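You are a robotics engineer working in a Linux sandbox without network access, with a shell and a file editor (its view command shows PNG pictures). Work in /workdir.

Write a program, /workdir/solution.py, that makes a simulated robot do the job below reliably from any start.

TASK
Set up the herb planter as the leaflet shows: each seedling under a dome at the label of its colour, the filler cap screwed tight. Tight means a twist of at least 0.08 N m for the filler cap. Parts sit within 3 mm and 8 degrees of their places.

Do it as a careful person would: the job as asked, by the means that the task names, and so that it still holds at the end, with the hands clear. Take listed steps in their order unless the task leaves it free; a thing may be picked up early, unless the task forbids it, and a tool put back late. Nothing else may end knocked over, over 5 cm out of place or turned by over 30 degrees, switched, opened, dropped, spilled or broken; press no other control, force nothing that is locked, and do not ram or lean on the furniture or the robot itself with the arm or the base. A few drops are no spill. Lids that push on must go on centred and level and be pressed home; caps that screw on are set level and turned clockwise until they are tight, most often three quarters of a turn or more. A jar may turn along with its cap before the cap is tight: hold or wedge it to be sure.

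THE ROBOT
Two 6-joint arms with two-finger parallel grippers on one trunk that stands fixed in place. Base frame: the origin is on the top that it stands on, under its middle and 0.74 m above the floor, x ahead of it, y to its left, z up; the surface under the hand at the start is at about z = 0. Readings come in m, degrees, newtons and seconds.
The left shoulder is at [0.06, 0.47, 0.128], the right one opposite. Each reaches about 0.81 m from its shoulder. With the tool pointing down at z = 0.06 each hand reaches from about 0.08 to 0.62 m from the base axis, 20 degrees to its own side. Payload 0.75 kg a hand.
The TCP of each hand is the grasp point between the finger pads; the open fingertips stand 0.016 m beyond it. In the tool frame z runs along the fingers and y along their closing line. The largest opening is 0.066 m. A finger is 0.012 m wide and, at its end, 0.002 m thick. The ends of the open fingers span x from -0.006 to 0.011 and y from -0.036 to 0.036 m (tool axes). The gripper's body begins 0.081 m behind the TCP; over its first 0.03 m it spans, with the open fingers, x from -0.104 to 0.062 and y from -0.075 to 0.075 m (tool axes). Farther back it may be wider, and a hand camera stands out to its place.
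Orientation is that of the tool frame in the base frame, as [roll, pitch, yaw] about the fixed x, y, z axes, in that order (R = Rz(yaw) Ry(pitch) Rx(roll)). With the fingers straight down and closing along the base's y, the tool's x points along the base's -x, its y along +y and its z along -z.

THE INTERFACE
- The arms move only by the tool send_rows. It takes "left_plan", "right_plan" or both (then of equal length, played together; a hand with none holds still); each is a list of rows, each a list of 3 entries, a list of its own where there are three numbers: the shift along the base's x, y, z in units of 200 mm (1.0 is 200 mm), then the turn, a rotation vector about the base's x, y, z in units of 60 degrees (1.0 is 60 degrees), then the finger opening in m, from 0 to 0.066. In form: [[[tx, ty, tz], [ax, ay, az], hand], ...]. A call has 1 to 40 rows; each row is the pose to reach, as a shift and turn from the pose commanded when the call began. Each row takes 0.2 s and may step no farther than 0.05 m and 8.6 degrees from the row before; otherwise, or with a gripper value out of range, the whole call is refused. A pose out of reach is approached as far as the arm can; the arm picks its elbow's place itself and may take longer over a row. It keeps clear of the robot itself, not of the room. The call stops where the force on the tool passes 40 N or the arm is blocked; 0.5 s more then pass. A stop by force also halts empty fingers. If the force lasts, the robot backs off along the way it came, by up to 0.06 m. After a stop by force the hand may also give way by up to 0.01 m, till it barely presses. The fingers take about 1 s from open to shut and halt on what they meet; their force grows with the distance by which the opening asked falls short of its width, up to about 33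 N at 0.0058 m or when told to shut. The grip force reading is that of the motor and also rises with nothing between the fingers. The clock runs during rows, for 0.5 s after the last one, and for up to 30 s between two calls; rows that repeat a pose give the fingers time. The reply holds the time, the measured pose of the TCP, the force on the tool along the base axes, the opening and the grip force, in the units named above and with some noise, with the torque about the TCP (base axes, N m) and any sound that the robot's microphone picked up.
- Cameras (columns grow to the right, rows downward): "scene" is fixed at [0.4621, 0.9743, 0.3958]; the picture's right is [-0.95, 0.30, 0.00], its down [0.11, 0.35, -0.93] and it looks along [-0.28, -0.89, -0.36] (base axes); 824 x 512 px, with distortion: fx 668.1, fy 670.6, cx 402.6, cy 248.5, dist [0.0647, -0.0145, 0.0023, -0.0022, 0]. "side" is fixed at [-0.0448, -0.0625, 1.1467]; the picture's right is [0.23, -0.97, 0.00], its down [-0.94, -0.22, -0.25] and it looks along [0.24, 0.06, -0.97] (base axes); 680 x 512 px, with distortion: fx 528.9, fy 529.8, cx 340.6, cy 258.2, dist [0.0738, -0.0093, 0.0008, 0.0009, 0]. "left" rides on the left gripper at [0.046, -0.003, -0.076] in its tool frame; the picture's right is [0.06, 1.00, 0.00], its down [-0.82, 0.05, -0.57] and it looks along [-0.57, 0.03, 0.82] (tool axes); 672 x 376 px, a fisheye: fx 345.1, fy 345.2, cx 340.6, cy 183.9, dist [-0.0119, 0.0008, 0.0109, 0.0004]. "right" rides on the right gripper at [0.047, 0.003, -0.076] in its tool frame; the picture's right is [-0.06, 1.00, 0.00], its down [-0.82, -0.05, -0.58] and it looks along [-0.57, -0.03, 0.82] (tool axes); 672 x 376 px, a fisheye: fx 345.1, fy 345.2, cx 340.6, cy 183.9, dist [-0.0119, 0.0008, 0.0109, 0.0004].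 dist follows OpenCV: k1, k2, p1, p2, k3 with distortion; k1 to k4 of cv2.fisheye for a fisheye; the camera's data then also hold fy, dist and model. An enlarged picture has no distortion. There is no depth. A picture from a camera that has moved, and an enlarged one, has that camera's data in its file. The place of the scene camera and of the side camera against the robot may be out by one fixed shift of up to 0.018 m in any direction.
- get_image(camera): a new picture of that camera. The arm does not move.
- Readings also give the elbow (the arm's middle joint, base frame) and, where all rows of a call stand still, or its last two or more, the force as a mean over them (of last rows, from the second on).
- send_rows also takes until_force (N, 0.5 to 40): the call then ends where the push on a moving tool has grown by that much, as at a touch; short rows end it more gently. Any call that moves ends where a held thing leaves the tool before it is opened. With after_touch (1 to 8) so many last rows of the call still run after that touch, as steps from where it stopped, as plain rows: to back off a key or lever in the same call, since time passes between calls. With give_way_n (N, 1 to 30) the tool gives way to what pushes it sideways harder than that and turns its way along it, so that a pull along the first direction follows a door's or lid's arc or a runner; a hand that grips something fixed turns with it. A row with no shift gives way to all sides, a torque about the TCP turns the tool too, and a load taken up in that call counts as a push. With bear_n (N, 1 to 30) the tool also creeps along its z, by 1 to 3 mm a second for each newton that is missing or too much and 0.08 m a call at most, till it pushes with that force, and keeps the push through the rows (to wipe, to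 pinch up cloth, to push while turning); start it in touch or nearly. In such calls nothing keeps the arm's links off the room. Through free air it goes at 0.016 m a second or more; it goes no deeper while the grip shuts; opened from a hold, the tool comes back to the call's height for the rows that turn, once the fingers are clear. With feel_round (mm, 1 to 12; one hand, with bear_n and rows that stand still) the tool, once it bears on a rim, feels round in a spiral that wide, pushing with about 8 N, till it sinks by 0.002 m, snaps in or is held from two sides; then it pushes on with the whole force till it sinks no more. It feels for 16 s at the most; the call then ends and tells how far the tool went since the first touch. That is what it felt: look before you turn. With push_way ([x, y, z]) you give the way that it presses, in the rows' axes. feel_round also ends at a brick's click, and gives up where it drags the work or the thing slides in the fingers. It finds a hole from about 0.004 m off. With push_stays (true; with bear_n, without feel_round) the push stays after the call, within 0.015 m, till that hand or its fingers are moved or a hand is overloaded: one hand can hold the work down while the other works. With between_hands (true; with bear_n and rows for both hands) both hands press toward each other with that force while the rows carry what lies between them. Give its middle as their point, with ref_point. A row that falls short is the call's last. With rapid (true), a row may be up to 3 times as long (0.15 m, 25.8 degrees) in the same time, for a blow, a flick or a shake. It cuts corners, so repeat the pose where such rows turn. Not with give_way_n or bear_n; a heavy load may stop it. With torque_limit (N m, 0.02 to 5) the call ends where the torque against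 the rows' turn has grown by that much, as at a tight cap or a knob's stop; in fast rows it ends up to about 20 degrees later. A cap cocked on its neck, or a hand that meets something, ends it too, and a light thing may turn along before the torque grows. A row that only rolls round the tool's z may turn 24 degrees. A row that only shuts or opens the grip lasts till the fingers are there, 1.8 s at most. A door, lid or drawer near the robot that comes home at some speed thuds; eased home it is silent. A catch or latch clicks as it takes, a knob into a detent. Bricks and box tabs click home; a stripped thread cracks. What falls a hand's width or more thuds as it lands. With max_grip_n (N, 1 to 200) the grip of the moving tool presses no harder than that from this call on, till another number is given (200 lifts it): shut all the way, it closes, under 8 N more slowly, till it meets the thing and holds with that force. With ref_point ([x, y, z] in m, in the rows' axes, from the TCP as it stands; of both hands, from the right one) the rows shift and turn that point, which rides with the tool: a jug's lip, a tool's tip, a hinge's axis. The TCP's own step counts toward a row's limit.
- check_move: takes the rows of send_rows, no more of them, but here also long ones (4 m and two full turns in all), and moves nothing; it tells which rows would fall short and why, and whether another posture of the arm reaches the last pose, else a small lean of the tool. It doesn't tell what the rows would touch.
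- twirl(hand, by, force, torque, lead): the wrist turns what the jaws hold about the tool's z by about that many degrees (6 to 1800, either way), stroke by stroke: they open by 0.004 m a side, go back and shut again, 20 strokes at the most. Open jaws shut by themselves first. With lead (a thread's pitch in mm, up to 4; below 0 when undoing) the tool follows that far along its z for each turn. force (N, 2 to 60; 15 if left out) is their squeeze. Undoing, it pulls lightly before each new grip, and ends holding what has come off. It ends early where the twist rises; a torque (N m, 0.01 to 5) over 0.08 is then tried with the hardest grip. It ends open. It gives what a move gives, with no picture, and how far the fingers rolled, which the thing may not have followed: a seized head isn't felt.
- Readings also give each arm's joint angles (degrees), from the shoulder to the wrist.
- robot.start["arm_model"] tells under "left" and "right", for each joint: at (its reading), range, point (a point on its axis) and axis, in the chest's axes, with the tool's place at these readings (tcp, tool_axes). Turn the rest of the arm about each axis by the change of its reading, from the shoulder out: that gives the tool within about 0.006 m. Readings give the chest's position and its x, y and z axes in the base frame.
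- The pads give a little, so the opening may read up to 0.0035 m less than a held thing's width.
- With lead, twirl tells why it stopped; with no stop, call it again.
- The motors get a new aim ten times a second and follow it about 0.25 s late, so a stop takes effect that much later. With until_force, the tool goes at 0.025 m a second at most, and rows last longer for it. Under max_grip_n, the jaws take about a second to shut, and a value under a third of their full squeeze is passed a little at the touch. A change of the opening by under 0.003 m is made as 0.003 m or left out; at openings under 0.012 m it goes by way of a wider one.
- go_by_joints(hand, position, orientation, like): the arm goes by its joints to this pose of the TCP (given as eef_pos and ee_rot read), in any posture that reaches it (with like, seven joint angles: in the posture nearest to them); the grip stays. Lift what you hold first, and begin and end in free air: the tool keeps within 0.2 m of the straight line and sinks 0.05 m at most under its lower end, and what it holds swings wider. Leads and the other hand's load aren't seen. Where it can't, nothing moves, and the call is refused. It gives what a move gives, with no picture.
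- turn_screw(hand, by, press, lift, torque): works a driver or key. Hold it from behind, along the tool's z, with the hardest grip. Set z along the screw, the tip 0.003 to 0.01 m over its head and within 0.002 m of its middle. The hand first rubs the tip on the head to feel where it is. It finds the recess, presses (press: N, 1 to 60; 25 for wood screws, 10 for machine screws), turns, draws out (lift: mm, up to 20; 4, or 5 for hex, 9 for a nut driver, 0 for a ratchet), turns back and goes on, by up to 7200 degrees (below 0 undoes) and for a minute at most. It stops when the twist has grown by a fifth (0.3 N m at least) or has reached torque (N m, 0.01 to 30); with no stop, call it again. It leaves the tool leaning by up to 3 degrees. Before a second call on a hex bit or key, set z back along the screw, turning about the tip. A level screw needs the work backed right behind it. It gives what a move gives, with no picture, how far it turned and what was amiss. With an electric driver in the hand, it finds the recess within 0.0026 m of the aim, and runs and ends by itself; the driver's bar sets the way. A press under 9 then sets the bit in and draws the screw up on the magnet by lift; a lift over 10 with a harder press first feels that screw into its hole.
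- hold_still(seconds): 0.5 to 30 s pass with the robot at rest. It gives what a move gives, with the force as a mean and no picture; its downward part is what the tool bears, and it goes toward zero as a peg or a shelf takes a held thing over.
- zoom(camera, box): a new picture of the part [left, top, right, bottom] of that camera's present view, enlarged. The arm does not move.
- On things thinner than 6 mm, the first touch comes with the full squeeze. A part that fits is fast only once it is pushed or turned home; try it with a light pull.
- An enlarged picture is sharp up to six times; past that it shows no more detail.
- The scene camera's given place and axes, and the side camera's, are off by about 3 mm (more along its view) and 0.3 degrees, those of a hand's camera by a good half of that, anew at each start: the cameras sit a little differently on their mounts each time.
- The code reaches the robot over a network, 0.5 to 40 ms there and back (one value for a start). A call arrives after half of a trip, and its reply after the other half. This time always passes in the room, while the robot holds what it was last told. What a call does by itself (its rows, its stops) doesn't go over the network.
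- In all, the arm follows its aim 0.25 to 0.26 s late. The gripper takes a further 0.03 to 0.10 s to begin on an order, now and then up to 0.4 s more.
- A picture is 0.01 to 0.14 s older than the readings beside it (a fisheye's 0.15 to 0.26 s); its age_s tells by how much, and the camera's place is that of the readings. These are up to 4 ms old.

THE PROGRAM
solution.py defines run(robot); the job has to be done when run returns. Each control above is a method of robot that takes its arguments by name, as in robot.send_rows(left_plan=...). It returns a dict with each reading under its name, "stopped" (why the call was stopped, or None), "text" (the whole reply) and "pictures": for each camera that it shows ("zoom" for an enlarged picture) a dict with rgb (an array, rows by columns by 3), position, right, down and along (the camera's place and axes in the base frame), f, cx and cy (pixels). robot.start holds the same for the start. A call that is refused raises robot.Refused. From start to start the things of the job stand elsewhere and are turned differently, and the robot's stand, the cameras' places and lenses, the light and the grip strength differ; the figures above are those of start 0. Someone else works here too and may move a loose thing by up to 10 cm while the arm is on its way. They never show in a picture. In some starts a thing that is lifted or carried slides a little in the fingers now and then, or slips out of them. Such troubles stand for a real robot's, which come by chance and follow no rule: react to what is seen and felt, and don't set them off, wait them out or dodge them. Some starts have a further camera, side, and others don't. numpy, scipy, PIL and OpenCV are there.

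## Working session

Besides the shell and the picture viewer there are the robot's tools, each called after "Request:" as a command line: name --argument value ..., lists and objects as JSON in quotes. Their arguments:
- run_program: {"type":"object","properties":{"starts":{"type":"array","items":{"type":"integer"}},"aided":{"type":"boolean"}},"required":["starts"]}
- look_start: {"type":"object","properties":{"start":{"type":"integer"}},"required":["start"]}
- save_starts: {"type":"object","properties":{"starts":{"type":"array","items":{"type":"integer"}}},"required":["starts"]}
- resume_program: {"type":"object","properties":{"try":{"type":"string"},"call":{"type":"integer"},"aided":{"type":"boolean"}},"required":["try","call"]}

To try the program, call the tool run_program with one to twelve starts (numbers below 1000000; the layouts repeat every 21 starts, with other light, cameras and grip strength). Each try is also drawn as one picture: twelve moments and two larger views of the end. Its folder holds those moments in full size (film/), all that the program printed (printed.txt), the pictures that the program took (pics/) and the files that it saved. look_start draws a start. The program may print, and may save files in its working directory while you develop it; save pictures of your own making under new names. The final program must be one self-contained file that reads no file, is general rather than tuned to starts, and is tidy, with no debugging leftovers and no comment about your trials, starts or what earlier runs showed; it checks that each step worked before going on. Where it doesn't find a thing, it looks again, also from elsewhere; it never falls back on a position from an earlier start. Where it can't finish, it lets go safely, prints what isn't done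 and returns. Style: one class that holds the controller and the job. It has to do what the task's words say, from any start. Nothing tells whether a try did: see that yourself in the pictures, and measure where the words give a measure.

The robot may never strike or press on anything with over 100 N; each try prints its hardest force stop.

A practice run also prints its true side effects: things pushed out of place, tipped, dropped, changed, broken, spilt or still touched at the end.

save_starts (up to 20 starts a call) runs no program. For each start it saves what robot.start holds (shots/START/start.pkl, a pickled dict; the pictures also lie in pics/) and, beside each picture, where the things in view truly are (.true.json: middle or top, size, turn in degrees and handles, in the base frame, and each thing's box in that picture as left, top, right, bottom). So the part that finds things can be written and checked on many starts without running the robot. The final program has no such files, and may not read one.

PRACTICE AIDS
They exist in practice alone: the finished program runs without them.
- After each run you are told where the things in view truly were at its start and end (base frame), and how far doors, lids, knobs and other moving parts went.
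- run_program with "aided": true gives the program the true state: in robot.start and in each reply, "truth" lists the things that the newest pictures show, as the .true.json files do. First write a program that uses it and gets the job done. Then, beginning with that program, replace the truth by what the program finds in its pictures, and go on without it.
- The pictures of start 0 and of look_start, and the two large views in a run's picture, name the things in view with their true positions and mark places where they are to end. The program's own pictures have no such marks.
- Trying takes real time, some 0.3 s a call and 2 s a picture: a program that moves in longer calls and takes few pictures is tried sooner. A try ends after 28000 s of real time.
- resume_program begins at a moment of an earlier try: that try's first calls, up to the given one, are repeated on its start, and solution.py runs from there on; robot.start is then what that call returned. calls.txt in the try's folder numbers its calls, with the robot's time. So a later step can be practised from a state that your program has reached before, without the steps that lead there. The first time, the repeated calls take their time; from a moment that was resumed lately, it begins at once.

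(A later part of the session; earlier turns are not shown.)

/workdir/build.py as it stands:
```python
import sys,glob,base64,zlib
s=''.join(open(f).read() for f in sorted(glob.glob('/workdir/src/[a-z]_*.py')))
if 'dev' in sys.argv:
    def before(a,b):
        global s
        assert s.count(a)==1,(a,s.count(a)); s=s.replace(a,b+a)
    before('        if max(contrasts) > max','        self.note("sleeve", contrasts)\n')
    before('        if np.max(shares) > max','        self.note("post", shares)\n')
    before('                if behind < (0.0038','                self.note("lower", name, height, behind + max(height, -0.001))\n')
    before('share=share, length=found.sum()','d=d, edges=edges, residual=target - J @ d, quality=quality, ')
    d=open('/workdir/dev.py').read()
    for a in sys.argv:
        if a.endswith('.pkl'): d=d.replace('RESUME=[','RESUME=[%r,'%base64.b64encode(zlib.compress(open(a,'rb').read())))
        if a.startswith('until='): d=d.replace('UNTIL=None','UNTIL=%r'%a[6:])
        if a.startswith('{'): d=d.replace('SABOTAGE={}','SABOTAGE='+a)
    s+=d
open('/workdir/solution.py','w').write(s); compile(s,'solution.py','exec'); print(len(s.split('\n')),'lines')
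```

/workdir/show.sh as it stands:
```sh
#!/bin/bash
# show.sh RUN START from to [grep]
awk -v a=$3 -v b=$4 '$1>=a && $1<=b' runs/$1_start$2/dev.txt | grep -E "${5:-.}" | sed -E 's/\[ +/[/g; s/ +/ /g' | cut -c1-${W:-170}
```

Request:
run_program --starts '[104,118,120,123,127,129,111,116,124,130]' --aided true

```text
start 104: the program ran to its end; ended at 394 s after 132 calls; force stops 0; side effects: none; picture: runs/035_start104/film.png
truly, at the start (base frame, m): planter tank middle [0.28, 0.009, 0.035], turned -90.0 degrees; level float middle [0.2, -0.372, 0.045], turned 33.0 degrees; planter deck middle [0.442, 0.016, 0.021], turned -84.0 degrees; planting cup middle [0.118, 0.221, 0.024], turned 16.0 degrees; basil seedling middle [0.325, 0.262, 0.044], turned -88.0 degrees; seedling dome middle [0.352, -0.216, 0.035], turned 135.0 degrees; planting cup middle [0.285, 0.507, 0.024], turned -116.0 degrees; shiso seedling middle [0.074, 0.323, 0.04], turned 156.0 degrees; seedling dome middle [0.152, -0.267, 0.035], turned -124.0 degrees; planting cup middle [0.222, 0.327, 0.024], turned 23.0 degrees; chive seedling middle [0.322, 0.337, 0.044], turned -18.0 degrees; seedling dome middle [0.312, -0.43, 0.035], turned -117.0 degrees; lamp post middle [0.351, -0.324, 0.084], turned -73.0 degrees; lamp hood middle [0.451, 0.396, 0.015], turned -77.0 degrees; filler cap middle [0.504, -0.184, 0.008], turned -87.0 degrees; post holder middle [0.351, -0.324, 0.014], turned -73.0 degrees
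truly, at the end (base frame, m): planter tank middle [0.28, 0.009, 0.035], turned -90.0 degrees; level float middle [0.319, -0.113, 0.053], turned 63.0 degrees; planter deck middle [0.28, 0.009, 0.085], turned -90.0 degrees; planting cup middle [0.118, 0.221, 0.024], turned 16.0 degrees; basil seedling middle [0.325, 0.262, 0.044], turned -88.0 degrees; seedling dome middle [0.352, -0.216, 0.035], turned 135.0 degrees; planting cup middle [0.285, 0.507, 0.024], turned -116.0 degrees; shiso seedling middle [0.074, 0.323, 0.04], turned 156.0 degrees; seedling dome middle [0.152, -0.267, 0.035], turned -124.0 degrees; planting cup middle [0.222, 0.327, 0.024], turned 23.0 degrees; chive seedling middle [0.322, 0.337, 0.044], turned -18.0 degrees; seedling dome middle [0.312, -0.43, 0.035], turned -117.0 degrees; lamp post middle [0.351, -0.324, 0.084], turned -73.0 degrees; lamp hood middle [0.451, 0.396, 0.015], turned -77.0 degrees; filler cap middle [0.504, -0.184, 0.008], turned -87.0 degrees; planter leaflet middle [0.648, 0.033, 0.133], turned -91.0 degrees
calls 132 real 393

start 118: the program ran to its end; ended at 394 s after 132 calls; force stops 0; side effects: none; picture: runs/035_start118/film.png
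truly, at the start (base frame, m): planter tank middle [0.277, -0.091, 0.035], turned -93.0 degrees; level float middle [0.296, -0.46, 0.045], turned -129.0 degrees; planter deck middle [0.442, -0.09, 0.021], turned -91.0 degrees; planting cup middle [0.1, 0.27, 0.024], turned 133.0 degrees; basil seedling middle [0.161, 0.079, 0.04], turned -26.0 degrees; seedling dome middle [0.169, -0.337, 0.035], turned -101.0 degrees; planting cup middle [0.262, 0.186, 0.024], turned -74.0 degrees; shiso seedling middle [0.125, 0.168, 0.04], turned 165.0 degrees; seedling dome middle [0.267, -0.344, 0.035], turned 122.0 degrees; planting cup middle [0.391, 0.414, 0.024], turned 94.0 degrees; chive seedling middle [0.381, 0.217, 0.044], turned -16.0 degrees; seedling dome middle [0.195, -0.578, 0.035], turned 143.0 degrees; lamp post middle [0.415, -0.447, 0.084], turned -63.0 degrees; lamp hood middle [0.57, 0.249, 0.015], turned -2.0 degrees; filler cap middle [0.453, -0.359, 0.008], turned -141.0 degrees; seedling holder middle [0.381, 0.217, 0.012], turned -86.0 degrees
truly, at the end (base frame, m): planter tank middle [0.277, -0.091, 0.035], turned -93.0 degrees; level float middle [0.31, -0.216, 0.053], turned -57.0 degrees; planter deck middle [0.278, -0.09, 0.085], turned -93.0 degrees; planting cup middle [0.1, 0.27, 0.024], turned 133.0 degrees; basil seedling middle [0.161, 0.079, 0.04], turned -26.0 degrees; seedling dome middle [0.169, -0.337, 0.035], turned -101.0 degrees; planting cup middle [0.262, 0.186, 0.024], turned -74.0 degrees; shiso seedling middle [0.125, 0.168, 0.04], turned 165.0 degrees; seedling dome middle [0.267, -0.344, 0.035], turned 122.0 degrees; planting cup middle [0.391, 0.414, 0.024], turned 94.0 degrees; chive seedling middle [0.381, 0.217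, 0.044], turned -16.0 degrees; seedling dome middle [0.195, -0.578, 0.035], turned 143.0 degrees; lamp post middle [0.415, -0.447, 0.084], turned -63.0 degrees; lamp hood middle [0.57, 0.249, 0.015], turned -2.0 degrees; filler cap middle [0.453, -0.359, 0.008], turned -141.0 degrees; planter leaflet middle [0.633, -0.095, 0.133], turned -91.0 degrees
calls 132 real 395

start 120: the program ran to its end; ended at 364 s after 127 calls; force stops 0; side effects: none; picture: runs/035_start120/film.png
truly, at the start (base frame, m): planter tank middle [0.265, 0.044, 0.035], turned 94.0 degrees; level float middle [0.207, -0.4, 0.045], turned 167.0 degrees; planter deck middle [0.449, -0.016, 0.021], turned -96.0 degrees; planting cup middle [0.267, 0.405, 0.024], turned -52.0 degrees; basil seedling middle [0.357, 0.272, 0.044], turned -90.0 degrees; seedling dome middle [0.151, -0.198, 0.035], turned -109.0 degrees; planting cup middle [0.375, 0.537, 0.024], turned 121.0 degrees; shiso seedling middle [0.358, 0.422, 0.044], turned -55.0 degrees; seedling dome middle [0.257, -0.31, 0.035], turned -80.0 degrees; planting cup middle [0.081, 0.301, 0.024], turned -155.0 degrees; chive seedling middle [0.262, 0.321, 0.04], turned 174.0 degrees; seedling dome middle [0.453, -0.366, 0.035], turned 1.0 degrees; lamp post middle [0.498, -0.253, 0.084], turned -89.0 degrees; lamp hood middle [0.463, 0.323, 0.015], turned -101.0 degrees; filler cap middle [0.326, -0.158, 0.008], turned 177.0 degrees; seedling holder middle [0.358, 0.347, 0.012], turned -90.0 degrees
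truly, at the end (base frame, m): planter tank middle [0.265, 0.044, 0.035], turned 94.0 degrees; level float middle [0.219, 0.165, 0.053], turned 65.0 degrees; planter deck middle [0.265, 0.044, 0.085], turned 94.0 degrees; planting cup middle [0.267, 0.405, 0.024], turned -52.0 degrees; basil seedling middle [0.357, 0.272, 0.044], turned -90.0 degrees; seedling dome middle [0.151, -0.198, 0.035], turned -109.0 degrees; planting cup middle [0.375, 0.537, 0.024], turned 121.0 degrees; shiso seedling middle [0.358, 0.422, 0.044], turned -55.0 degrees; seedling dome middle [0.257, -0.31, 0.035], turned -80.0 degrees; planting cup middle [0.081, 0.301, 0.024], turned -155.0 degrees; chive seedling middle [0.262, 0.321, 0.04], turned 174.0 degrees; seedling dome middle [0.453, -0.366, 0.035], turned 1.0 degrees; lamp post middle [0.498, -0.253, 0.084], turned -89.0 degrees; lamp hood middle [0.463, 0.323, 0.015], turned -101.0 degrees; filler cap middle [0.326, -0.158, 0.008], turned 177.0 degrees; seedling holder middle [0.358, 0.347, 0.012], turned -90.0 degrees
calls 127 real 360

start 123: the program ran to its end; ended at 339 s after 118 calls; force stops 0; side effects: none; picture: runs/035_start123/film.png
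truly, at the start (base frame, m): planter tank middle [0.23, -0.057, 0.035], turned 87.0 degrees; level float middle [0.366, -0.37, 0.045], turned 85.0 degrees; planter deck middle [0.429, -0.061, 0.021], turned -93.0 degrees; planting cup middle [0.07, 0.181, 0.024], turned 74.0 degrees; basil seedling middle [0.361, 0.17, 0.044], turned -90.0 degrees; seedling dome middle [0.067, -0.264, 0.035], turned -23.0 degrees; planting cup middle [0.205, 0.15, 0.024], turned -89.0 degrees; shiso seedling middle [0.27, 0.307, 0.04], turned -101.0 degrees; seedling dome middle [0.237, -0.428, 0.035], turned -16.0 degrees; planting cup middle [0.346, 0.423, 0.024], turned -145.0 degrees; chive seedling middle [0.361, 0.245, 0.044], turned -20.0 degrees; seedling dome middle [0.199, -0.601, 0.035], turned 67.0 degrees; lamp post middle [0.385, -0.469, 0.084], turned -67.0 degrees; lamp hood middle [0.459, 0.265, 0.015], turned -90.0 degrees; filler cap middle [0.18, -0.253, 0.008], turned -22.0 degrees; seedling holder middle [0.361, 0.245, 0.012], turned -90.0 degrees
truly, at the end (base frame, m): planter tank middle [0.23, -0.057, 0.035], turned 87.0 degrees; level float middle [0.198, 0.069, 0.053], turned -98.0 degrees; planter deck middle [0.231, -0.057, 0.085], turned 87.0 degrees; planting cup middle [0.07, 0.181, 0.024], turned 74.0 degrees; basil seedling middle [0.361, 0.17, 0.044], turned -90.0 degrees; seedling dome middle [0.067, -0.264, 0.035], turned -23.0 degrees; planting cup middle [0.205, 0.15, 0.024], turned -89.0 degrees; shiso seedling middle [0.27, 0.307, 0.04], turned -101.0 degrees; seedling dome middle [0.237, -0.428, 0.035], turned -16.0 degrees; planting cup middle [0.346, 0.423, 0.024], turned -145.0 degrees; chive seedling middle [0.361, 0.245,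 0.044], turned -20.0 degrees; seedling dome middle [0.199, -0.601, 0.035], turned 67.0 degrees; lamp post middle [0.385, -0.469, 0.084], turned -67.0 degrees; lamp hood middle [0.459, 0.265, 0.015], turned -90.0 degrees; filler cap middle [0.18, -0.253, 0.008], turned -22.0 degrees; seedling holder middle [0.361, 0.245, 0.012], turned -90.0 degrees
calls 118 real 347

start 127: the program ran to its end; ended at 307 s after 111 calls; force stops 0; side effects: none; picture: runs/035_start127/film.png
truly, at the start (base frame, m): planter tank middle [0.254, 0.05, 0.035], turned -86.0 degrees; level float middle [0.135, -0.069, 0.045], turned -35.0 degrees; planter deck middle [0.438, 0.067, 0.021], turned -85.0 degrees; planting cup middle [0.178, 0.299, 0.024], turned -86.0 degrees; basil seedling middle [0.368, 0.281, 0.044], turned -96.0 degrees; seedling dome middle [0.3, -0.162, 0.035], turned -3.0 degrees; planting cup middle [0.264, 0.344, 0.024], turned 24.0 degrees; shiso seedling middle [0.388, 0.513, 0.04], turned 109.0 degrees; seedling dome middle [0.227, -0.258, 0.035], turned -90.0 degrees; planting cup middle [0.306, 0.55, 0.024], turned -101.0 degrees; chive seedling middle [0.375, 0.356, 0.044], turned -26.0 degrees; seedling dome middle [0.238, -0.388, 0.035], turned 39.0 degrees; lamp post middle [0.464, -0.325, 0.084], turned -116.0 degrees; lamp hood middle [0.513, 0.475, 0.015], turned -86.0 degrees; filler cap middle [0.468, -0.24, 0.008], turned 89.0 degrees; post holder middle [0.464, -0.325, 0.014], turned -116.0 degrees
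truly, at the end (base frame, m): planter tank middle [0.254, 0.05, 0.035], turned -86.0 degrees; level float middle [0.303, -0.071, 0.053], turned -45.0 degrees; planter deck middle [0.254, 0.05, 0.085], turned -86.0 degrees; planting cup middle [0.178, 0.299, 0.024], turned -86.0 degrees; basil seedling middle [0.368, 0.281, 0.044], turned -96.0 degrees; seedling dome middle [0.3, -0.162, 0.035], turned -3.0 degrees; planting cup middle [0.264, 0.344, 0.024], turned 24.0 degrees; shiso seedling middle [0.388, 0.513, 0.04], turned 109.0 degrees; seedling dome middle [0.227, -0.258, 0.035], turned -90.0 degrees; planting cup middle [0.306, 0.55, 0.024], turned -101.0 degrees; chive seedling middle [0.375, 0.356, 0.044], turned -26.0 degrees; seedling dome middle [0.238, -0.388, 0.035], turned 39.0 degrees; lamp post middle [0.464, -0.325, 0.084], turned -116.0 degrees; lamp hood middle [0.513, 0.475, 0.015], turned -86.0 degrees; filler cap middle [0.468, -0.24, 0.008], turned 89.0 degrees; planter leaflet middle [0.632, 0.047, 0.133], turned -89.0 degrees
calls 111 real 324

start 129: the program ran to its end; ended at 282 s after 100 calls; force stops 0; side effects: none; picture: runs/035_start129/film.png
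truly, at the start (base frame, m): planter tank middle [0.284, -0.068, 0.035], turned -93.0 degrees; level float middle [0.435, -0.293, 0.045], turned 37.0 degrees; planter deck middle [0.45, -0.05, 0.021], turned -92.0 degrees; planting cup middle [0.089, 0.112, 0.024], turned 129.0 degrees; basil seedling middle [0.174, 0.103, 0.04], turned 98.0 degrees; seedling dome middle [0.114, -0.246, 0.035], turned 17.0 degrees; planting cup middle [0.223, 0.18, 0.024], turned -98.0 degrees; shiso seedling middle [0.339, 0.363, 0.044], turned -50.0 degrees; seedling dome middle [0.248, -0.347, 0.035], turned 170.0 degrees; planting cup middle [0.214, 0.391, 0.024], turned 125.0 degrees; chive seedling middle [0.346, 0.288, 0.044], turned -15.0 degrees; seedling dome middle [0.22, -0.463, 0.035], turned 149.0 degrees; lamp post middle [0.449, -0.389, 0.084], turned -74.0 degrees; lamp hood middle [0.561, 0.314, 0.015], turned 2.0 degrees; filler cap middle [0.352, -0.32, 0.008], turned 59.0 degrees; seedling holder middle [0.346, 0.288, 0.012], turned -85.0 degrees
truly, at the end (base frame, m): planter tank middle [0.284, -0.068, 0.035], turned -93.0 degrees; level float middle [0.317, -0.194, 0.053], turned 20.0 degrees; planter deck middle [0.284, -0.068, 0.085], turned -93.0 degrees; planting cup middle [0.089, 0.112, 0.024], turned 129.0 degrees; basil seedling middle [0.174, 0.103, 0.04], turned 98.0 degrees; seedling dome middle [0.114, -0.246, 0.035], turned 17.0 degrees; planting cup middle [0.223, 0.18, 0.024], turned -98.0 degrees; shiso seedling middle [0.339, 0.363, 0.044], turned -50.0 degrees; seedling dome middle [0.248, -0.347, 0.035], turned 170.0 degrees; planting cup middle [0.214, 0.391, 0.024], turned 125.0 degrees; chive seedling middle [0.346, 0.288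, 0.044], turned -15.0 degrees; seedling dome middle [0.22, -0.463, 0.035], turned 149.0 degrees; lamp post middle [0.449, -0.389, 0.084], turned -74.0 degrees; lamp hood middle [0.561, 0.314, 0.015], turned 2.0 degrees; filler cap middle [0.352, -0.32, 0.008], turned 59.0 degrees; planter leaflet middle [0.635, 0.001, 0.133], turned -89.0 degrees
calls 100 real 297

start 111: the program ran to its end; ended at 411 s after 145 calls; force stops 0; side effects: none; picture: runs/035_start111/film.png
truly, at the start (base frame, m): planter tank middle [0.26, 0.03, 0.035], turned -83.0 degrees; level float middle [0.418, -0.129, 0.045], turned 155.0 degrees; planter deck middle [0.432, 0.066, 0.021], turned -87.0 degrees; planting cup middle [0.209, 0.294, 0.024], turned 22.0 degrees; basil seedling middle [0.337, 0.303, 0.044], turned -90.0 degrees; seedling dome middle [0.305, -0.201, 0.035], turned 1.0 degrees; planting cup middle [0.086, 0.339, 0.024], turned 105.0 degrees; shiso seedling middle [0.418, 0.549, 0.04], turned 53.0 degrees; seedling dome middle [0.049, -0.125, 0.035], turned -95.0 degrees; planting cup middle [0.271, 0.554, 0.024], turned 92.0 degrees; chive seedling middle [0.337, 0.378, 0.044], turned -20.0 degrees; seedling dome middle [0.281, -0.303, 0.035], turned 166.0 degrees; lamp post middle [0.392, -0.332, 0.084], turned -76.0 degrees; lamp hood middle [0.544, 0.384, 0.015], turned -11.0 degrees; filler cap middle [0.445, -0.22, 0.008], turned -3.0 degrees; post holder middle [0.392, -0.332, 0.014], turned -76.0 degrees
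truly, at the end (base frame, m): planter tank middle [0.26, 0.03, 0.035], turned -83.0 degrees; level float middle [0.313, -0.088, 0.053], turned 162.0 degrees; planter deck middle [0.26, 0.029, 0.085], turned -83.0 degrees; planting cup middle [0.209, 0.294, 0.024], turned 22.0 degrees; basil seedling middle [0.337, 0.303, 0.044], turned -90.0 degrees; seedling dome middle [0.305, -0.201, 0.035], turned 1.0 degrees; planting cup middle [0.086, 0.339, 0.024], turned 105.0 degrees; shiso seedling middle [0.418, 0.549, 0.04], turned 53.0 degrees; seedling dome middle [0.049, -0.125, 0.035], turned -95.0 degrees; planting cup middle [0.271, 0.554, 0.024], turned 92.0 degrees; chive seedling middle [0.337, 0.378, 0.044], turned -20.0 degrees; seedling dome middle [0.281, -0.303, 0.035], turned 166.0 degrees; lamp post middle [0.392, -0.332, 0.084], turned -76.0 degrees; lamp hood middle [0.544, 0.384, 0.015], turned -11.0 degrees; filler cap middle [0.445, -0.22, 0.008], turned -3.0 degrees; planter leaflet middle [0.62, 0.038, 0.133], turned -91.0 degrees
calls 145 real 382

start 116: the program ran to its end; ended at 300 s after 107 calls; force stops 0; side effects: none; picture: runs/035_start116/film.png
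truly, at the start (base frame, m): planter tank middle [0.286, 0.014, 0.035], turned -90.0 degrees; level float middle [0.075, -0.279, 0.045], turned 97.0 degrees; planter deck middle [0.445, -0.016, 0.021], turned -95.0 degrees; planting cup middle [0.166, 0.128, 0.024], turned -27.0 degrees; basil seedling middle [0.294, 0.235, 0.04], turned 9.0 degrees; seedling dome middle [0.108, -0.202, 0.035], turned 68.0 degrees; planting cup middle [0.199, 0.278, 0.024], turned 40.0 degrees; shiso seedling middle [0.371, 0.503, 0.04], turned -58.0 degrees; seedling dome middle [0.26, -0.214, 0.035], turned 88.0 degrees; planting cup middle [0.213, 0.484, 0.024], turned -156.0 degrees; chive seedling middle [0.378, 0.316, 0.044], turned -22.0 degrees; seedling dome middle [0.279, -0.422, 0.035], turned 175.0 degrees; lamp post middle [0.486, -0.341, 0.084], turned -90.0 degrees; lamp hood middle [0.488, 0.372, 0.015], turned -92.0 degrees; filler cap middle [0.285, -0.298, 0.008], turned 148.0 degrees; seedling holder middle [0.378, 0.316, 0.012], turned -92.0 degrees
truly, at the end (base frame, m): planter tank middle [0.286, 0.014, 0.035], turned -90.0 degrees; level float middle [0.326, -0.11, 0.053], turned 68.0 degrees; planter deck middle [0.286, 0.014, 0.085], turned -90.0 degrees; planting cup middle [0.166, 0.128, 0.024], turned -27.0 degrees; basil seedling middle [0.294, 0.235, 0.04], turned 9.0 degrees; seedling dome middle [0.108, -0.202, 0.035], turned 68.0 degrees; planting cup middle [0.199, 0.278, 0.024], turned 40.0 degrees; shiso seedling middle [0.371, 0.503, 0.04], turned -58.0 degrees; seedling dome middle [0.26, -0.214, 0.035], turned 88.0 degrees; planting cup middle [0.213, 0.484, 0.024], turned -156.0 degrees; chive seedling middle [0.378, 0.316, 0.044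], turned -22.0 degrees; seedling dome middle [0.279, -0.422, 0.035], turned 175.0 degrees; lamp post middle [0.486, -0.341, 0.084], turned -90.0 degrees; lamp hood middle [0.488, 0.372, 0.015], turned -92.0 degrees; filler cap middle [0.285, -0.298, 0.008], turned 148.0 degrees; planter leaflet middle [0.649, 0.016, 0.133], turned -87.0 degrees
calls 107 real 321

start 124: the program ran to its end; ended at 365 s after 125 calls; force stops 0; side effects: none; picture: runs/035_start124/film.png
truly, at the start (base frame, m): planter tank middle [0.231, -0.072, 0.035], turned -86.0 degrees; level float middle [0.275, -0.259, 0.045], turned -52.0 degrees; planter deck middle [0.423, -0.078, 0.021], turned -85.0 degrees; planting cup middle [0.169, 0.157, 0.024], turned 124.0 degrees; basil seedling middle [0.264, 0.141, 0.04], turned -91.0 degrees; seedling dome middle [0.079, -0.265, 0.035], turned 8.0 degrees; planting cup middle [0.308, 0.383, 0.024], turned 107.0 degrees; shiso seedling middle [0.36, 0.299, 0.044], turned -55.0 degrees; seedling dome middle [0.251, -0.33, 0.035], turned 10.0 degrees; planting cup middle [0.23, 0.254, 0.024], turned -137.0 degrees; chive seedling middle [0.36, 0.224, 0.044], turned -20.0 degrees; seedling dome middle [0.282, -0.438, 0.035], turned -135.0 degrees; lamp post middle [0.481, -0.451, 0.084], turned -123.0 degrees; lamp hood middle [0.523, 0.287, 0.015], turned -132.0 degrees; filler cap middle [0.48, -0.279, 0.008], turned 76.0 degrees; seedling holder middle [0.36, 0.224, 0.012], turned -90.0 degrees
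truly, at the end (base frame, m): planter tank middle [0.232, -0.071, 0.035], turned -86.0 degrees; level float middle [0.28, -0.192, 0.053], turned -49.0 degrees; planter deck middle [0.233, -0.071, 0.085], turned -86.0 degrees; planting cup middle [0.169, 0.157, 0.024], turned 124.0 degrees; basil seedling middle [0.264, 0.141, 0.04], turned -91.0 degrees; seedling dome middle [0.079, -0.265, 0.035], turned 8.0 degrees; planting cup middle [0.308, 0.383, 0.024], turned 107.0 degrees; shiso seedling middle [0.36, 0.299, 0.044], turned -55.0 degrees; seedling dome middle [0.251, -0.33, 0.035], turned 10.0 degrees; planting cup middle [0.23, 0.254, 0.024], turned -137.0 degrees; chive seedling middle [0.36, 0.224, 0.044], turned -20.0 degrees; seedling dome middle [0.282, -0.438, 0.035], turned -135.0 degrees; lamp post middle [0.481, -0.451, 0.084], turned -123.0 degrees; lamp hood middle [0.523, 0.287, 0.015], turned -132.0 degrees; filler cap middle [0.48, -0.279, 0.008], turned 76.0 degrees; seedling holder middle [0.36, 0.224, 0.012], turned -90.0 degrees
calls 125 real 376

start 130: the program ran to its end; ended at 364 s after 130 calls; force stops 0; side effects: none; picture: runs/035_start130/film.png
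truly, at the start (base frame, m): planter tank middle [0.175, -0.021, 0.035], turned 106.0 degrees; level float middle [0.447, -0.395, 0.045], turned -35.0 degrees; planter deck middle [0.401, -0.071, 0.021], turned -87.0 degrees; planting cup middle [0.117, 0.22, 0.024], turned -64.0 degrees; basil seedling middle [0.338, 0.149, 0.044], turned -93.0 degrees; seedling dome middle [0.215, -0.247, 0.035], turned 33.0 degrees; planting cup middle [0.155, 0.361, 0.024], turned 86.0 degrees; shiso seedling middle [0.445, 0.328, 0.04], turned 164.0 degrees; seedling dome middle [0.303, -0.311, 0.035], turned 84.0 degrees; planting cup middle [0.227, 0.275, 0.024], turned -76.0 degrees; chive seedling middle [0.342, 0.224, 0.044], turned -23.0 degrees; seedling dome middle [0.208, -0.373, 0.035], turned 152.0 degrees; lamp post middle [0.341, -0.514, 0.084], turned -55.0 degrees; lamp hood middle [0.567, 0.302, 0.015], turned 85.0 degrees; filler cap middle [0.384, -0.385, 0.008], turned -162.0 degrees; seedling holder middle [0.342, 0.224, 0.012], turned -93.0 degrees
truly, at the end (base frame, m): planter tank middle [0.175, -0.021, 0.035], turned 106.0 degrees; level float middle [0.103, 0.087, 0.053], turned -109.0 degrees; planter deck middle [0.176, -0.021, 0.085], turned 106.0 degrees; planting cup middle [0.117, 0.22, 0.024], turned -64.0 degrees; basil seedling middle [0.338, 0.149, 0.044], turned -93.0 degrees; seedling dome middle [0.215, -0.247, 0.035], turned 33.0 degrees; planting cup middle [0.155, 0.361, 0.024], turned 86.0 degrees; shiso seedling middle [0.445, 0.328, 0.04], turned 164.0 degrees; seedling dome middle [0.303, -0.311, 0.035], turned 84.0 degrees; planting cup middle [0.227, 0.275, 0.024], turned -76.0 degrees; chive seedling middle [0.342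, 0.224, 0.044], turned -23.0 degrees; seedling dome middle [0.208, -0.373, 0.035], turned 152.0 degrees; lamp post middle [0.341, -0.514, 0.084], turned -55.0 degrees; lamp hood middle [0.567, 0.302, 0.015], turned 85.0 degrees; filler cap middle [0.384, -0.385, 0.008], turned -162.0 degrees; seedling holder middle [0.342, 0.224, 0.012], turned -93.0 degrees
the deck is not where it was
the deck does not go home
calls 130 real 386
```

```bash
cd /workdir && for s in 104 118 120 123 127 129 111 116 124 130; do echo -n "$s: "; W=190 ./show.sh 035 $s 0 200 "doubt tank deck|OVER deck|WIGGLE deck|TROUBLE" | sed -E 's/^ ?[0-9]+ [0-9]+ [0-9]+//; s/doubt tank deck//g; s/OVER deck tank//' | tr '\n' ';' | cut -c1-520; echo; done; W=170 ./show.sh 035 130 75 112 "look|deck|tank|TROUBLE|lower" | head -70
```

```text
104:   0.75;  0.56;  0.56;  [-0.24 -0.39 25.82 0.07 -0.05 -0.31] err [-6.76 -0.80 3.99] tilt 0.1/0 yaw -0.0 | err [-7.34 0.03 -0.03] tilt 0.1/0 yaw 0.3;

118:   0.74;  0.50;  0.50;  [0.71 -0.17 26.98 0.05 0.12 0.18] err [-1.74 -3.14 3.24] tilt 0.2/0 yaw -0.6 | err [-1.43 -3.30 0.06] tilt 0.1/0 yaw -0.8;

120:  OVER deck table [-0.74 0.04 3.78 -0.16 -0.17 0.05] err [0.35 -1.50 2.98] tilt 0.2/0 yaw 0.0 | ;  0.75;  0.70;  0.70;  [-0.26 -0.22 24.52 -0.00 0.12 -0.16] err [0.24 -0.30 2.75] tilt 0.1/0 yaw 0.3 | err [1.08 -1.03 0.03] tilt 0.1/0 yaw -0.5;

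123:   0.74;  0.49;  0.49;  [0.18 0.51 26.83 0.17 -0.04 0.25] err [1.41 -2.38 2.97] tilt 0.2/0 yaw -0.2 | err [1.82 -2.61 -0.06] tilt 0.0/0 yaw -0.5;

127:   0.79;  0.48;  0.48;  [-0.07 0.28 26.22 0.05 0.02 0.09] err [-1.41 -0.20 3.45] tilt 0.1/0 yaw -0.4 | err [-0.71 -0.22 0.03] tilt 0.0/0 yaw 0.5;

129:   0.76;  0.50;  0.50;  [0.27 0.60 26.43 0.24 0.07 0.23] err [0.06 4.11 3.66] tilt 0.3/0 yaw 0.7 | err [0.60 3.45 0.03] tilt 0.0/0 yaw 0.5;

111:   0.78;  0.48;  0.48;  [-0.26 0.49 25.60 0.18 0.05 -0.19] err [-1.71 -1.67 3.81] tilt 0.3/0 yaw 0.1 | err [-1.06 -1.80 0.01] tilt 0.1/0 yaw -0.7;

116:   0.75;  0.76;  0.85;  0.85;  [0.47 0.91 26.59 -0.02 -0.04 0.05] err [-0.37 2.44 2.80] tilt 0.0/0 yaw 0.5 | err [-0.24 1.92 0.01] tilt 0.0/0 yaw 0.4;

124:   0.75;  0.75;  0.75;  [-0.13 -0.22 25.55 0.13 -0.01 -0.04] err [-1.27 0.26 2.83] tilt 0.1/0 yaw -0.3 | err [-0.10 1.21 0.08] tilt 0.1/0 yaw -0.3; WIGGLE deck 0.9000; WIGGLE deck 1.8000;

130:  TROUBLE the deck is not where it was;  0.75;  0.48;  0.48;  [0.38 -0.03 26.62 -0.10 0.03 0.16] err [-0.96 -1.51 3.86] tilt 0.2/0 yaw -0.5 | err [-0.75 -1.80 0.04] tilt 0.1/0 yaw 0.3; WIGGLE deck 0.9000; WIGGLE deck 1.8000; TROUBLE the deck does not go home;  0.77;  0.49;  0.49;  [-0.42 0.42 25.84 0.04 0.06 0.08] err [-0.67 -1.34 4.07] tilt 0.0/0 yaw -0.6 | err [-0.30 -1.76 0.03] tilt 0.1/0 yaw 0.3;

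 75 239 265 lower float -0.0030 0.0007
 79 244 270 look right tcp [105.37 82.76 134.63]
 79 244 270 deck True sh 0.92 len 32 shown 0.08 chi 0.9 d [0.02 0.22 0.64] [0.04 0.01 0.02] err [-1.05 -1.49 3.21] tilt 0.0/0 yaw 0.2
 79 244 270 tank True sh 1.00 len 124 shown 0.50 chi 0.8 d [-0.35 -0.17 0.39] [-0.08 0.05 -0.12] err [-0.86 -1.63 0.03] tilt 0.1/0 yaw 0.3
 80 244 272 look right zoom tcp [105.30 82.78 134.13]
 80 244 272 STATE before deck 80
 80 244 272 PLAN deck right lean 7 w 26 z 23 cost 0.3 None
 82 252 278 look right tcp [445.07 -73.78 81.22]
 82 252 279 deck False sh 0.49 len 207 shown 0.51 chi 897.2 d [-7.78 13.10 -0.16] [-0.14 0.02 1.53] err [-21.08 74.55 3.20] tilt 0.0/0 yaw -1.8
 82 252 279 TROUBLE the deck is not where it was
 84 258 284 look right tcp [309.86 -99.65 264.69]
 84 258 285 deck False sh 0.25 len 75 shown 0.85 chi 1.0 d [-7.50 12.80 0.07] [-0.01 0.07 1.63] err [-21.08 74.55 3.20] tilt 0.0/0 yaw -1.8
 84 258 287 deck True sh 0.88 len 280 shown 0.92 chi 0.0 d [0.05 0.00 -0.11] [-0.01 -0.01 -0.01] err [-1.23 -2.48 3.19] tilt 0.0/0 yaw -0.3
 84 258 287 FOUND deck [419.76 -149.48 -0.01] err [-1.23 -2.48 3.19] tilt 0.0/0 yaw -0.3
 84 258 287 PLAN deck right lean 0 w 26 z 23 cost 0.4 None
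 86 265 291 look right tcp [463.71 -142.70 83.62]
 86 265 292 deck True sh 0.96 len 386 shown 0.49 chi 1.2 d [0.57 -0.03 0.02] [-0.16 -0.01 0.03] err [-1.22 -2.69 3.21] tilt 0.1/0 yaw -0.3
 89 269 295 look right tcp [464.31 -141.97 62.67]
 89 269 296 deck True sh 0.93 len 357 shown 0.44 chi 5.2 d [-0.59 -0.09 0.14] [0.01 0.04 0.06] err [-1.25 -2.56 3.20] tilt 0.1/0 yaw -0.3
 95 290 313 look right tcp [131.56 -38.17 143.31]
 95 290 313 deck True sh 0.95 len 252 shown 0.30 chi 12.0 d [-0.83 0.01 -3.24] [0.19 -0.40 0.06] err [-0.72 -1.77 4.01] tilt 0.5/0 yaw -0.5
 97 292 316 look right tcp [131.69 -37.06 135.63]
 97 292 316 deck True sh 0.95 len 249 shown 0.30 chi 3.2 d [-0.29 0.19 -0.32] [-0.02 0.05 0.01] err [-1.54 -1.05 3.40] tilt 0.2/0 yaw 0.1
 97 292 316 doubt tank deck 0.75
 100 302 326 look left tcp [319.32 54.29 185.49]
 100 302 326 tank True sh 1.00 len 47 shown 0.24 chi 1.1 d [-0.02 -1.19 -0.25] [-0.06 0.03 0.10] err [-0.52 -1.54 0.01] tilt 0.1/0 yaw 0.3
 100 302 328 deck True sh 0.79 len 274 shown 0.61 chi 1.0 d [0.05 -0.02 -0.58] [0.10 0.04 0.02] err [-1.62 -0.89 3.21] tilt 0.2/0 yaw 0.1
 101 302 330 look left zoom tcp [318.83 54.09 185.96]
 101 302 330 tank True sh 1.00 len 71 shown 0.29 chi 1.1 d [-0.48 -0.11 0.33] [-0.11 0.08 0.16] err [-0.80 -1.79 0.03] tilt 0.1/0 yaw 0.3
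 101 302 330 deck True sh 0.76 len 272 shown 0.58 chi 2.9 d [-0.14 -0.34 0.54] [0.08 -0.04 -0.02] err [-1.48 -0.94 3.30] tilt 0.2/0 yaw 0.1
 101 302 330 doubt tank deck 0.48
 101 302 330 doubt tank deck 0.48
 102 305 332 OVER deck tank [0.38 -0.03 26.62 -0.10 0.03 0.16] err [-0.96 -1.51 3.86] tilt 0.2/0 yaw -0.5 | err [-0.75 -1.80 0.04] tilt 0.1/0 yaw 0.3
 103 306 333 lower deck 0.0187 0.0190
 104 307 334 lower deck 0.0115 0.0108
 105 309 335 lower deck 0.0043 0.0070
 106 310 337 lower deck -0.0030 0.0069
 106 310 337 WIGGLE deck 0.9000
 107 316 343 lower deck -0.0030 0.0069
 107 316 343 WIGGLE deck 1.8000
 108 321 348 lower deck -0.0030 0.0066
 109 323 349 TROUBLE the deck does not go home
```

```bash
cd /workdir && W=175 ./show.sh 035 130 101 130 "look|deck|tank|TROUBLE|lower|steer" | head -60;  W=175 ./show.sh 035 124 112 125 "look|deck|tank|TROUBLE|lower|steer" | head -40; grep -n -A22 "^def deck_shape" src/b_parts.py
```

```text
 101 302 330 look left zoom tcp [318.83 54.09 185.96]
 101 302 330 tank True sh 1.00 len 71 shown 0.29 chi 1.1 d [-0.48 -0.11 0.33] [-0.11 0.08 0.16] err [-0.80 -1.79 0.03] tilt 0.1/0 yaw 0.3
 101 302 330 deck True sh 0.76 len 272 shown 0.58 chi 2.9 d [-0.14 -0.34 0.54] [0.08 -0.04 -0.02] err [-1.48 -0.94 3.30] tilt 0.2/0 yaw 0.1
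 101 302 330 doubt tank deck 0.48
 101 302 330 doubt tank deck 0.48
 102 305 332 steer right free miss [0.11 -0.25 -0.54] rot [0.11 0.03 0.16] z 128.4
 102 305 332 OVER deck tank [0.38 -0.03 26.62 -0.10 0.03 0.16] err [-0.96 -1.51 3.86] tilt 0.2/0 yaw -0.5 | err [-0.75 -1.80 0.04] tilt 0.1/0 yaw 0.3
 103 306 333 steer right touch miss [-0.01 0.22 -0.21] rot [0.11 0.02 -0.12] z 121.1
 103 306 333 lower deck 0.0187 0.0190
 104 307 334 steer right touch miss [0.27 1.39 0.71] rot [-0.00 0.11 -0.09] z 113.9
 104 307 334 lower deck 0.0115 0.0108
 105 309 335 steer right touch miss [0.18 0.92 -2.62] rot [0.21 -0.28 -0.08] z 106.6
 105 309 335 lower deck 0.0043 0.0070
 106 310 337 steer right touch miss [0.09 0.13 -9.54] rot [0.42 -0.68 -0.07] z 99.4
 106 310 337 lower deck -0.0030 0.0069
 106 310 337 WIGGLE deck 0.9000
 107 316 343 lower deck -0.0030 0.0069
 107 316 343 WIGGLE deck 1.8000
 108 321 348 lower deck -0.0030 0.0066
 109 323 349 steer right touch miss [-0.05 0.47 0.66] rot [-0.08 0.22 -0.19] z 147.4
 109 323 349 TROUBLE the deck does not go home
 114 337 360 look right tcp [132.52 -36.84 146.61]
 114 337 360 deck True sh 0.94 len 246 shown 0.30 chi 13.7 d [-0.61 0.42 -6.39] [0.71 0.98 -0.21] err [-0.64 -0.73 3.26] tilt 1.2/1 yaw 0.3
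 115 339 362 steer right free miss [-0.38 -0.87 1.26] rot [0.13 -0.09 -0.13] z 140.1
 116 339 363 look right tcp [132.74 -36.57 138.81]
 116 339 363 deck True sh 0.94 len 244 shown 0.30 chi 1.5 d [-0.18 -0.12 -0.21] [0.03 0.09 0.03] err [-1.21 -1.05 4.02] tilt 0.2/0 yaw 0.2
 116 339 363 doubt tank deck 0.77
 119 349 371 look left tcp [320.72 55.97 183.47]
 119 349 372 tank True sh 1.00 len 48 shown 0.24 chi 0.1 d [-0.05 -0.26 0.14] [-0.02 0.03 0.02] err [-0.65 -1.76 0.04] tilt 0.1/0 yaw 0.3
 119 349 372 deck True sh 0.86 len 293 shown 0.61 chi 0.5 d [-0.06 0.33 -0.32] [-0.07 0.01 -0.04] err [-0.48 -1.29 2.81] tilt 0.2/0 yaw 0.2
 120 349 374 look left zoom tcp [320.85 56.03 183.46]
 120 349 374 tank True sh 1.00 len 72 shown 0.29 chi 1.0 d [-0.35 -0.17 -0.20] [0.07 -0.01 0.04] err [-0.29 -1.77 0.03] tilt 0.1/0 yaw 0.3
 120 349 375 deck True sh 0.78 len 278 shown 0.58 chi 0.9 d [-0.21 -0.29 0.12] [-0.05 -0.02 -0.07] err [-0.42 -1.37 2.85] tilt 0.2/0 yaw 0.2
 120 349 375 doubt tank deck 0.49
 120 349 375 doubt tank deck 0.49
 121 352 376 steer right free miss [0.15 1.13 -0.48] rot [-0.06 0.06 0.38] z 134.2
 122 353 377 steer right free miss [0.25 0.53 0.12] rot [-0.04 0.06 0.08] z 134.2
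 122 353 377 OVER deck tank [-0.42 0.42 25.84 0.04 0.06 0.08] err [-0.67 -1.34 4.07] tilt 0.0/0 yaw -0.6 | err [-0.30 -1.76 0.03] tilt 0.1/0 yaw 0.3
 123 354 378 steer right touch miss [0.04 0.09 -0.83] rot [-0.05 0.06 0.10] z 127.0
 123 354 378 lower deck 0.0187 0.0195
 124 356 379 steer right touch miss [0.33 -0.15 -1.67] rot [-0.04 -0.04 -0.08] z 119.7
 124 356 379 lower deck 0.0115 0.0131
 125 358 381 steer right touch miss [0.11 -0.07 -0.34] rot [-0.05 0.05 -0.06] z 112.5
 125 358 381 lower deck 0.0043 0.0045
 126 359 382 steer right touch miss [-0.48 -0.83 -3.57] rot [0.05 -0.25 -0.05] z 105.2
 126 359 382 lower deck -0.0030 0.0006
 128 362 384 steer right free miss [-0.10 -0.28 -0.05] rot [0.14 -0.11 -0.01] z 145.1
 130 364 385 look right tcp [133.54 -35.57 145.32]
 130 364 386 deck True sh 0.97 len 317 shown 0.40 chi 0.0 d [0.02 -0.01 -0.07] [0.10 0.10 -0.01] err [-1.10 -1.07 3.27] tilt 0.0/0 yaw 0.3
 130 364 386 DONE deck [0.46 -0.36 0.01] [0.07 0.02 -0.04] {'name': 'planter deck', 'centre': [0.176, -0.021, 0.085], 'size': [0.3, 0.13, 0.042], 'yaw': 106.0, 'tilt': 0, 'foo
 130 364 386 = deck tank [0.46 -0.36 64.01] yaw -0.0 err [-1.10 -1.08 3.24] tilt 0.0/0 yaw 0.3
 130 364 386 = tank table [174.75 -22.55 0.03] yaw 106.3 err [-0.29 -1.58 0.03] tilt 0.1/0 yaw 0.3
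 130 364 386 = float tank [124.85 38.55 7.99] yaw -0.2 err [-0.46 -0.49 -0.45] tilt 0.2/0
 130 364 386 = sleeve tank [124.00 38.99 -0.00] yaw 0.0 
 112 340 356 steer right free miss [-0.01 -0.98 -1.44] rot [0.26 -0.18 -0.32] z 124.8
 113 341 357 steer right free miss [2.08 2.09 2.88] rot [-0.13 0.43 -0.13] z 124.8
 114 342 358 steer right free miss [1.45 1.19 1.80] rot [-0.04 0.22 -0.13] z 124.8
 115 344 359 steer right free miss [0.31 -0.08 0.34] rot [0.14 0.01 -0.03] z 124.8
 115 344 359 OVER deck tank [-0.13 -0.22 25.55 0.13 -0.01 -0.04] err [-1.27 0.26 2.83] tilt 0.1/0 yaw -0.3 | err [-0.10 1.21 0.08] tilt 0.1/0 yaw -0.3
 116 345 360 steer right touch miss [0.20 -0.04 -1.22] rot [0.14 -0.19 -0.01] z 117.5
 116 345 360 lower deck 0.0187 0.0199
 117 347 361 steer right touch miss [-0.75 -1.15 -1.46] rot [0.17 -0.18 -0.08] z 110.3
 117 347 361 lower deck 0.0115 0.0129
 118 348 362 steer right touch miss [0.02 -0.93 -0.87] rot [-0.05 -0.29 0.22] z 103.0
 118 348 362 lower deck 0.0043 0.0052
 119 350 364 steer right touch miss [-0.37 -1.24 -7.62] rot [0.36 -0.58 0.08] z 95.8
 119 350 364 lower deck -0.0030 0.0044
 119 350 364 WIGGLE deck 0.9000
 120 355 368 lower deck -0.0030 0.0022
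 120 355 368 WIGGLE deck 1.8000
 121 360 372 lower deck -0.0030 -0.0003
 123 364 374 steer right free miss [-0.29 -2.99 -1.87] rot [0.30 -0.48 -0.09] z 145.0
 125 365 376 look right tcp [276.61 -67.02 147.13]
 125 365 376 deck True sh 0.97 len 306 shown 0.39 chi 0.4 d [0.07 -0.11 -0.89] [0.07 -0.14 0.05] err [-1.64 1.42 3.01] tilt 0.1/0 yaw -0.1
 125 365 376 DONE deck [-0.73 0.55 -0.07] [0.15 0.03 0.15] {'name': 'planter deck', 'centre': [0.233, -0.071, 0.085], 'size': [0.3, 0.13, 0.042], 'yaw': -86.0, 'tilt': 0, 'foo
 125 365 376 = deck tank [-0.73 0.55 63.93] yaw 0.2 err [-1.60 1.48 3.20] tilt 0.1/0 yaw -0.1
 125 365 376 = tank table [230.83 -70.19 0.06] yaw -86.3 err [-1.12 0.78 0.06] tilt 0.1/0 yaw -0.3
 125 365 376 = float tank [124.18 39.02 8.00] yaw -0.1 err [-1.98 0.40 -0.61] tilt 0.2/0
 125 365 376 = sleeve tank [123.93 38.67 0.01] yaw -0.0 
151:def deck_shape(labels=()):
152-    board, socket = ((-150, 150), (-65, 65), (6.4, 14)), ((-17, 17), (31, 57), (14, 42))
153-    solids = [block(*board, "wood", hides_own=False), block(*socket, "white"),
154-              drum([(12.4, 14), (12.4, 24)], "white", NECK)]
155-    edges = box_edges(*board, "wood", crease=True, spacing=2.5, rounding=0.8)
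156-    edges += box_edges(*socket, "white", rounding=0.9) + mouth_edges((-10.2, 10.2), (37.8, 50.2), 40.5, "white")
157-    for (x, _), herb in zip(HOLES, labels):
158-        edges += [line(p + 14.2 * UP, q + 14.2 * UP, (UP, herb, 15), (UP, "wood", 15), spacing=2.0)
159-                  for p, q, _ in sides((x - 26, x + 26), (-61, -46))]
160-    turned = [lathe([(40, 14, "wood"), (23.4, 14, "wood", 1.0), (23.4, 6.4, "wood"), (40, 6.4, "none")], at, 2.0)
161-              for at in HOLES]
162-    turned.append(lathe([(20, 14, "wood"), (5.5, 14, "wood", 1.0), (5.5, 6, "none")], STEM_HOLE, 1.0, creases=(1,)))
163-    turned.append(lathe([(12.4, 14, "white"), (12.4, 24.2, "white", 1.2), (8.7, 24.2, "white"), (8.7, 14, "none")],
164-                        NECK, 1.0, creases=(2,)))
165-    return shape(solids, edges, turned)
166-
167-
168-def float_shape():
169-    profile = [(0, 0, "cork"), (11.8, 0, "cork", 1.0), (11.8, 18, "cork", 0.8), (3.9, 18, "red"), (3.9, 84.5, "red"),
170-               (2, 89, "red"), (0, 89, "none")]
171-    return shape([drum([(12, 0), (12, 18)], "cork"), drum([(4, 18), (4, 84.5), (2, 89)], "red")], [],
172-                 [lathe(profile, spacing=1.0, skip=(4,))])
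173-
```

```bash
cd /workdir && python3 build.py dev && python3 exp/dry.py 3 2>&1 | tail -2
```

```text
2312 lines
The planter is set up.
calls 430 real 16
```

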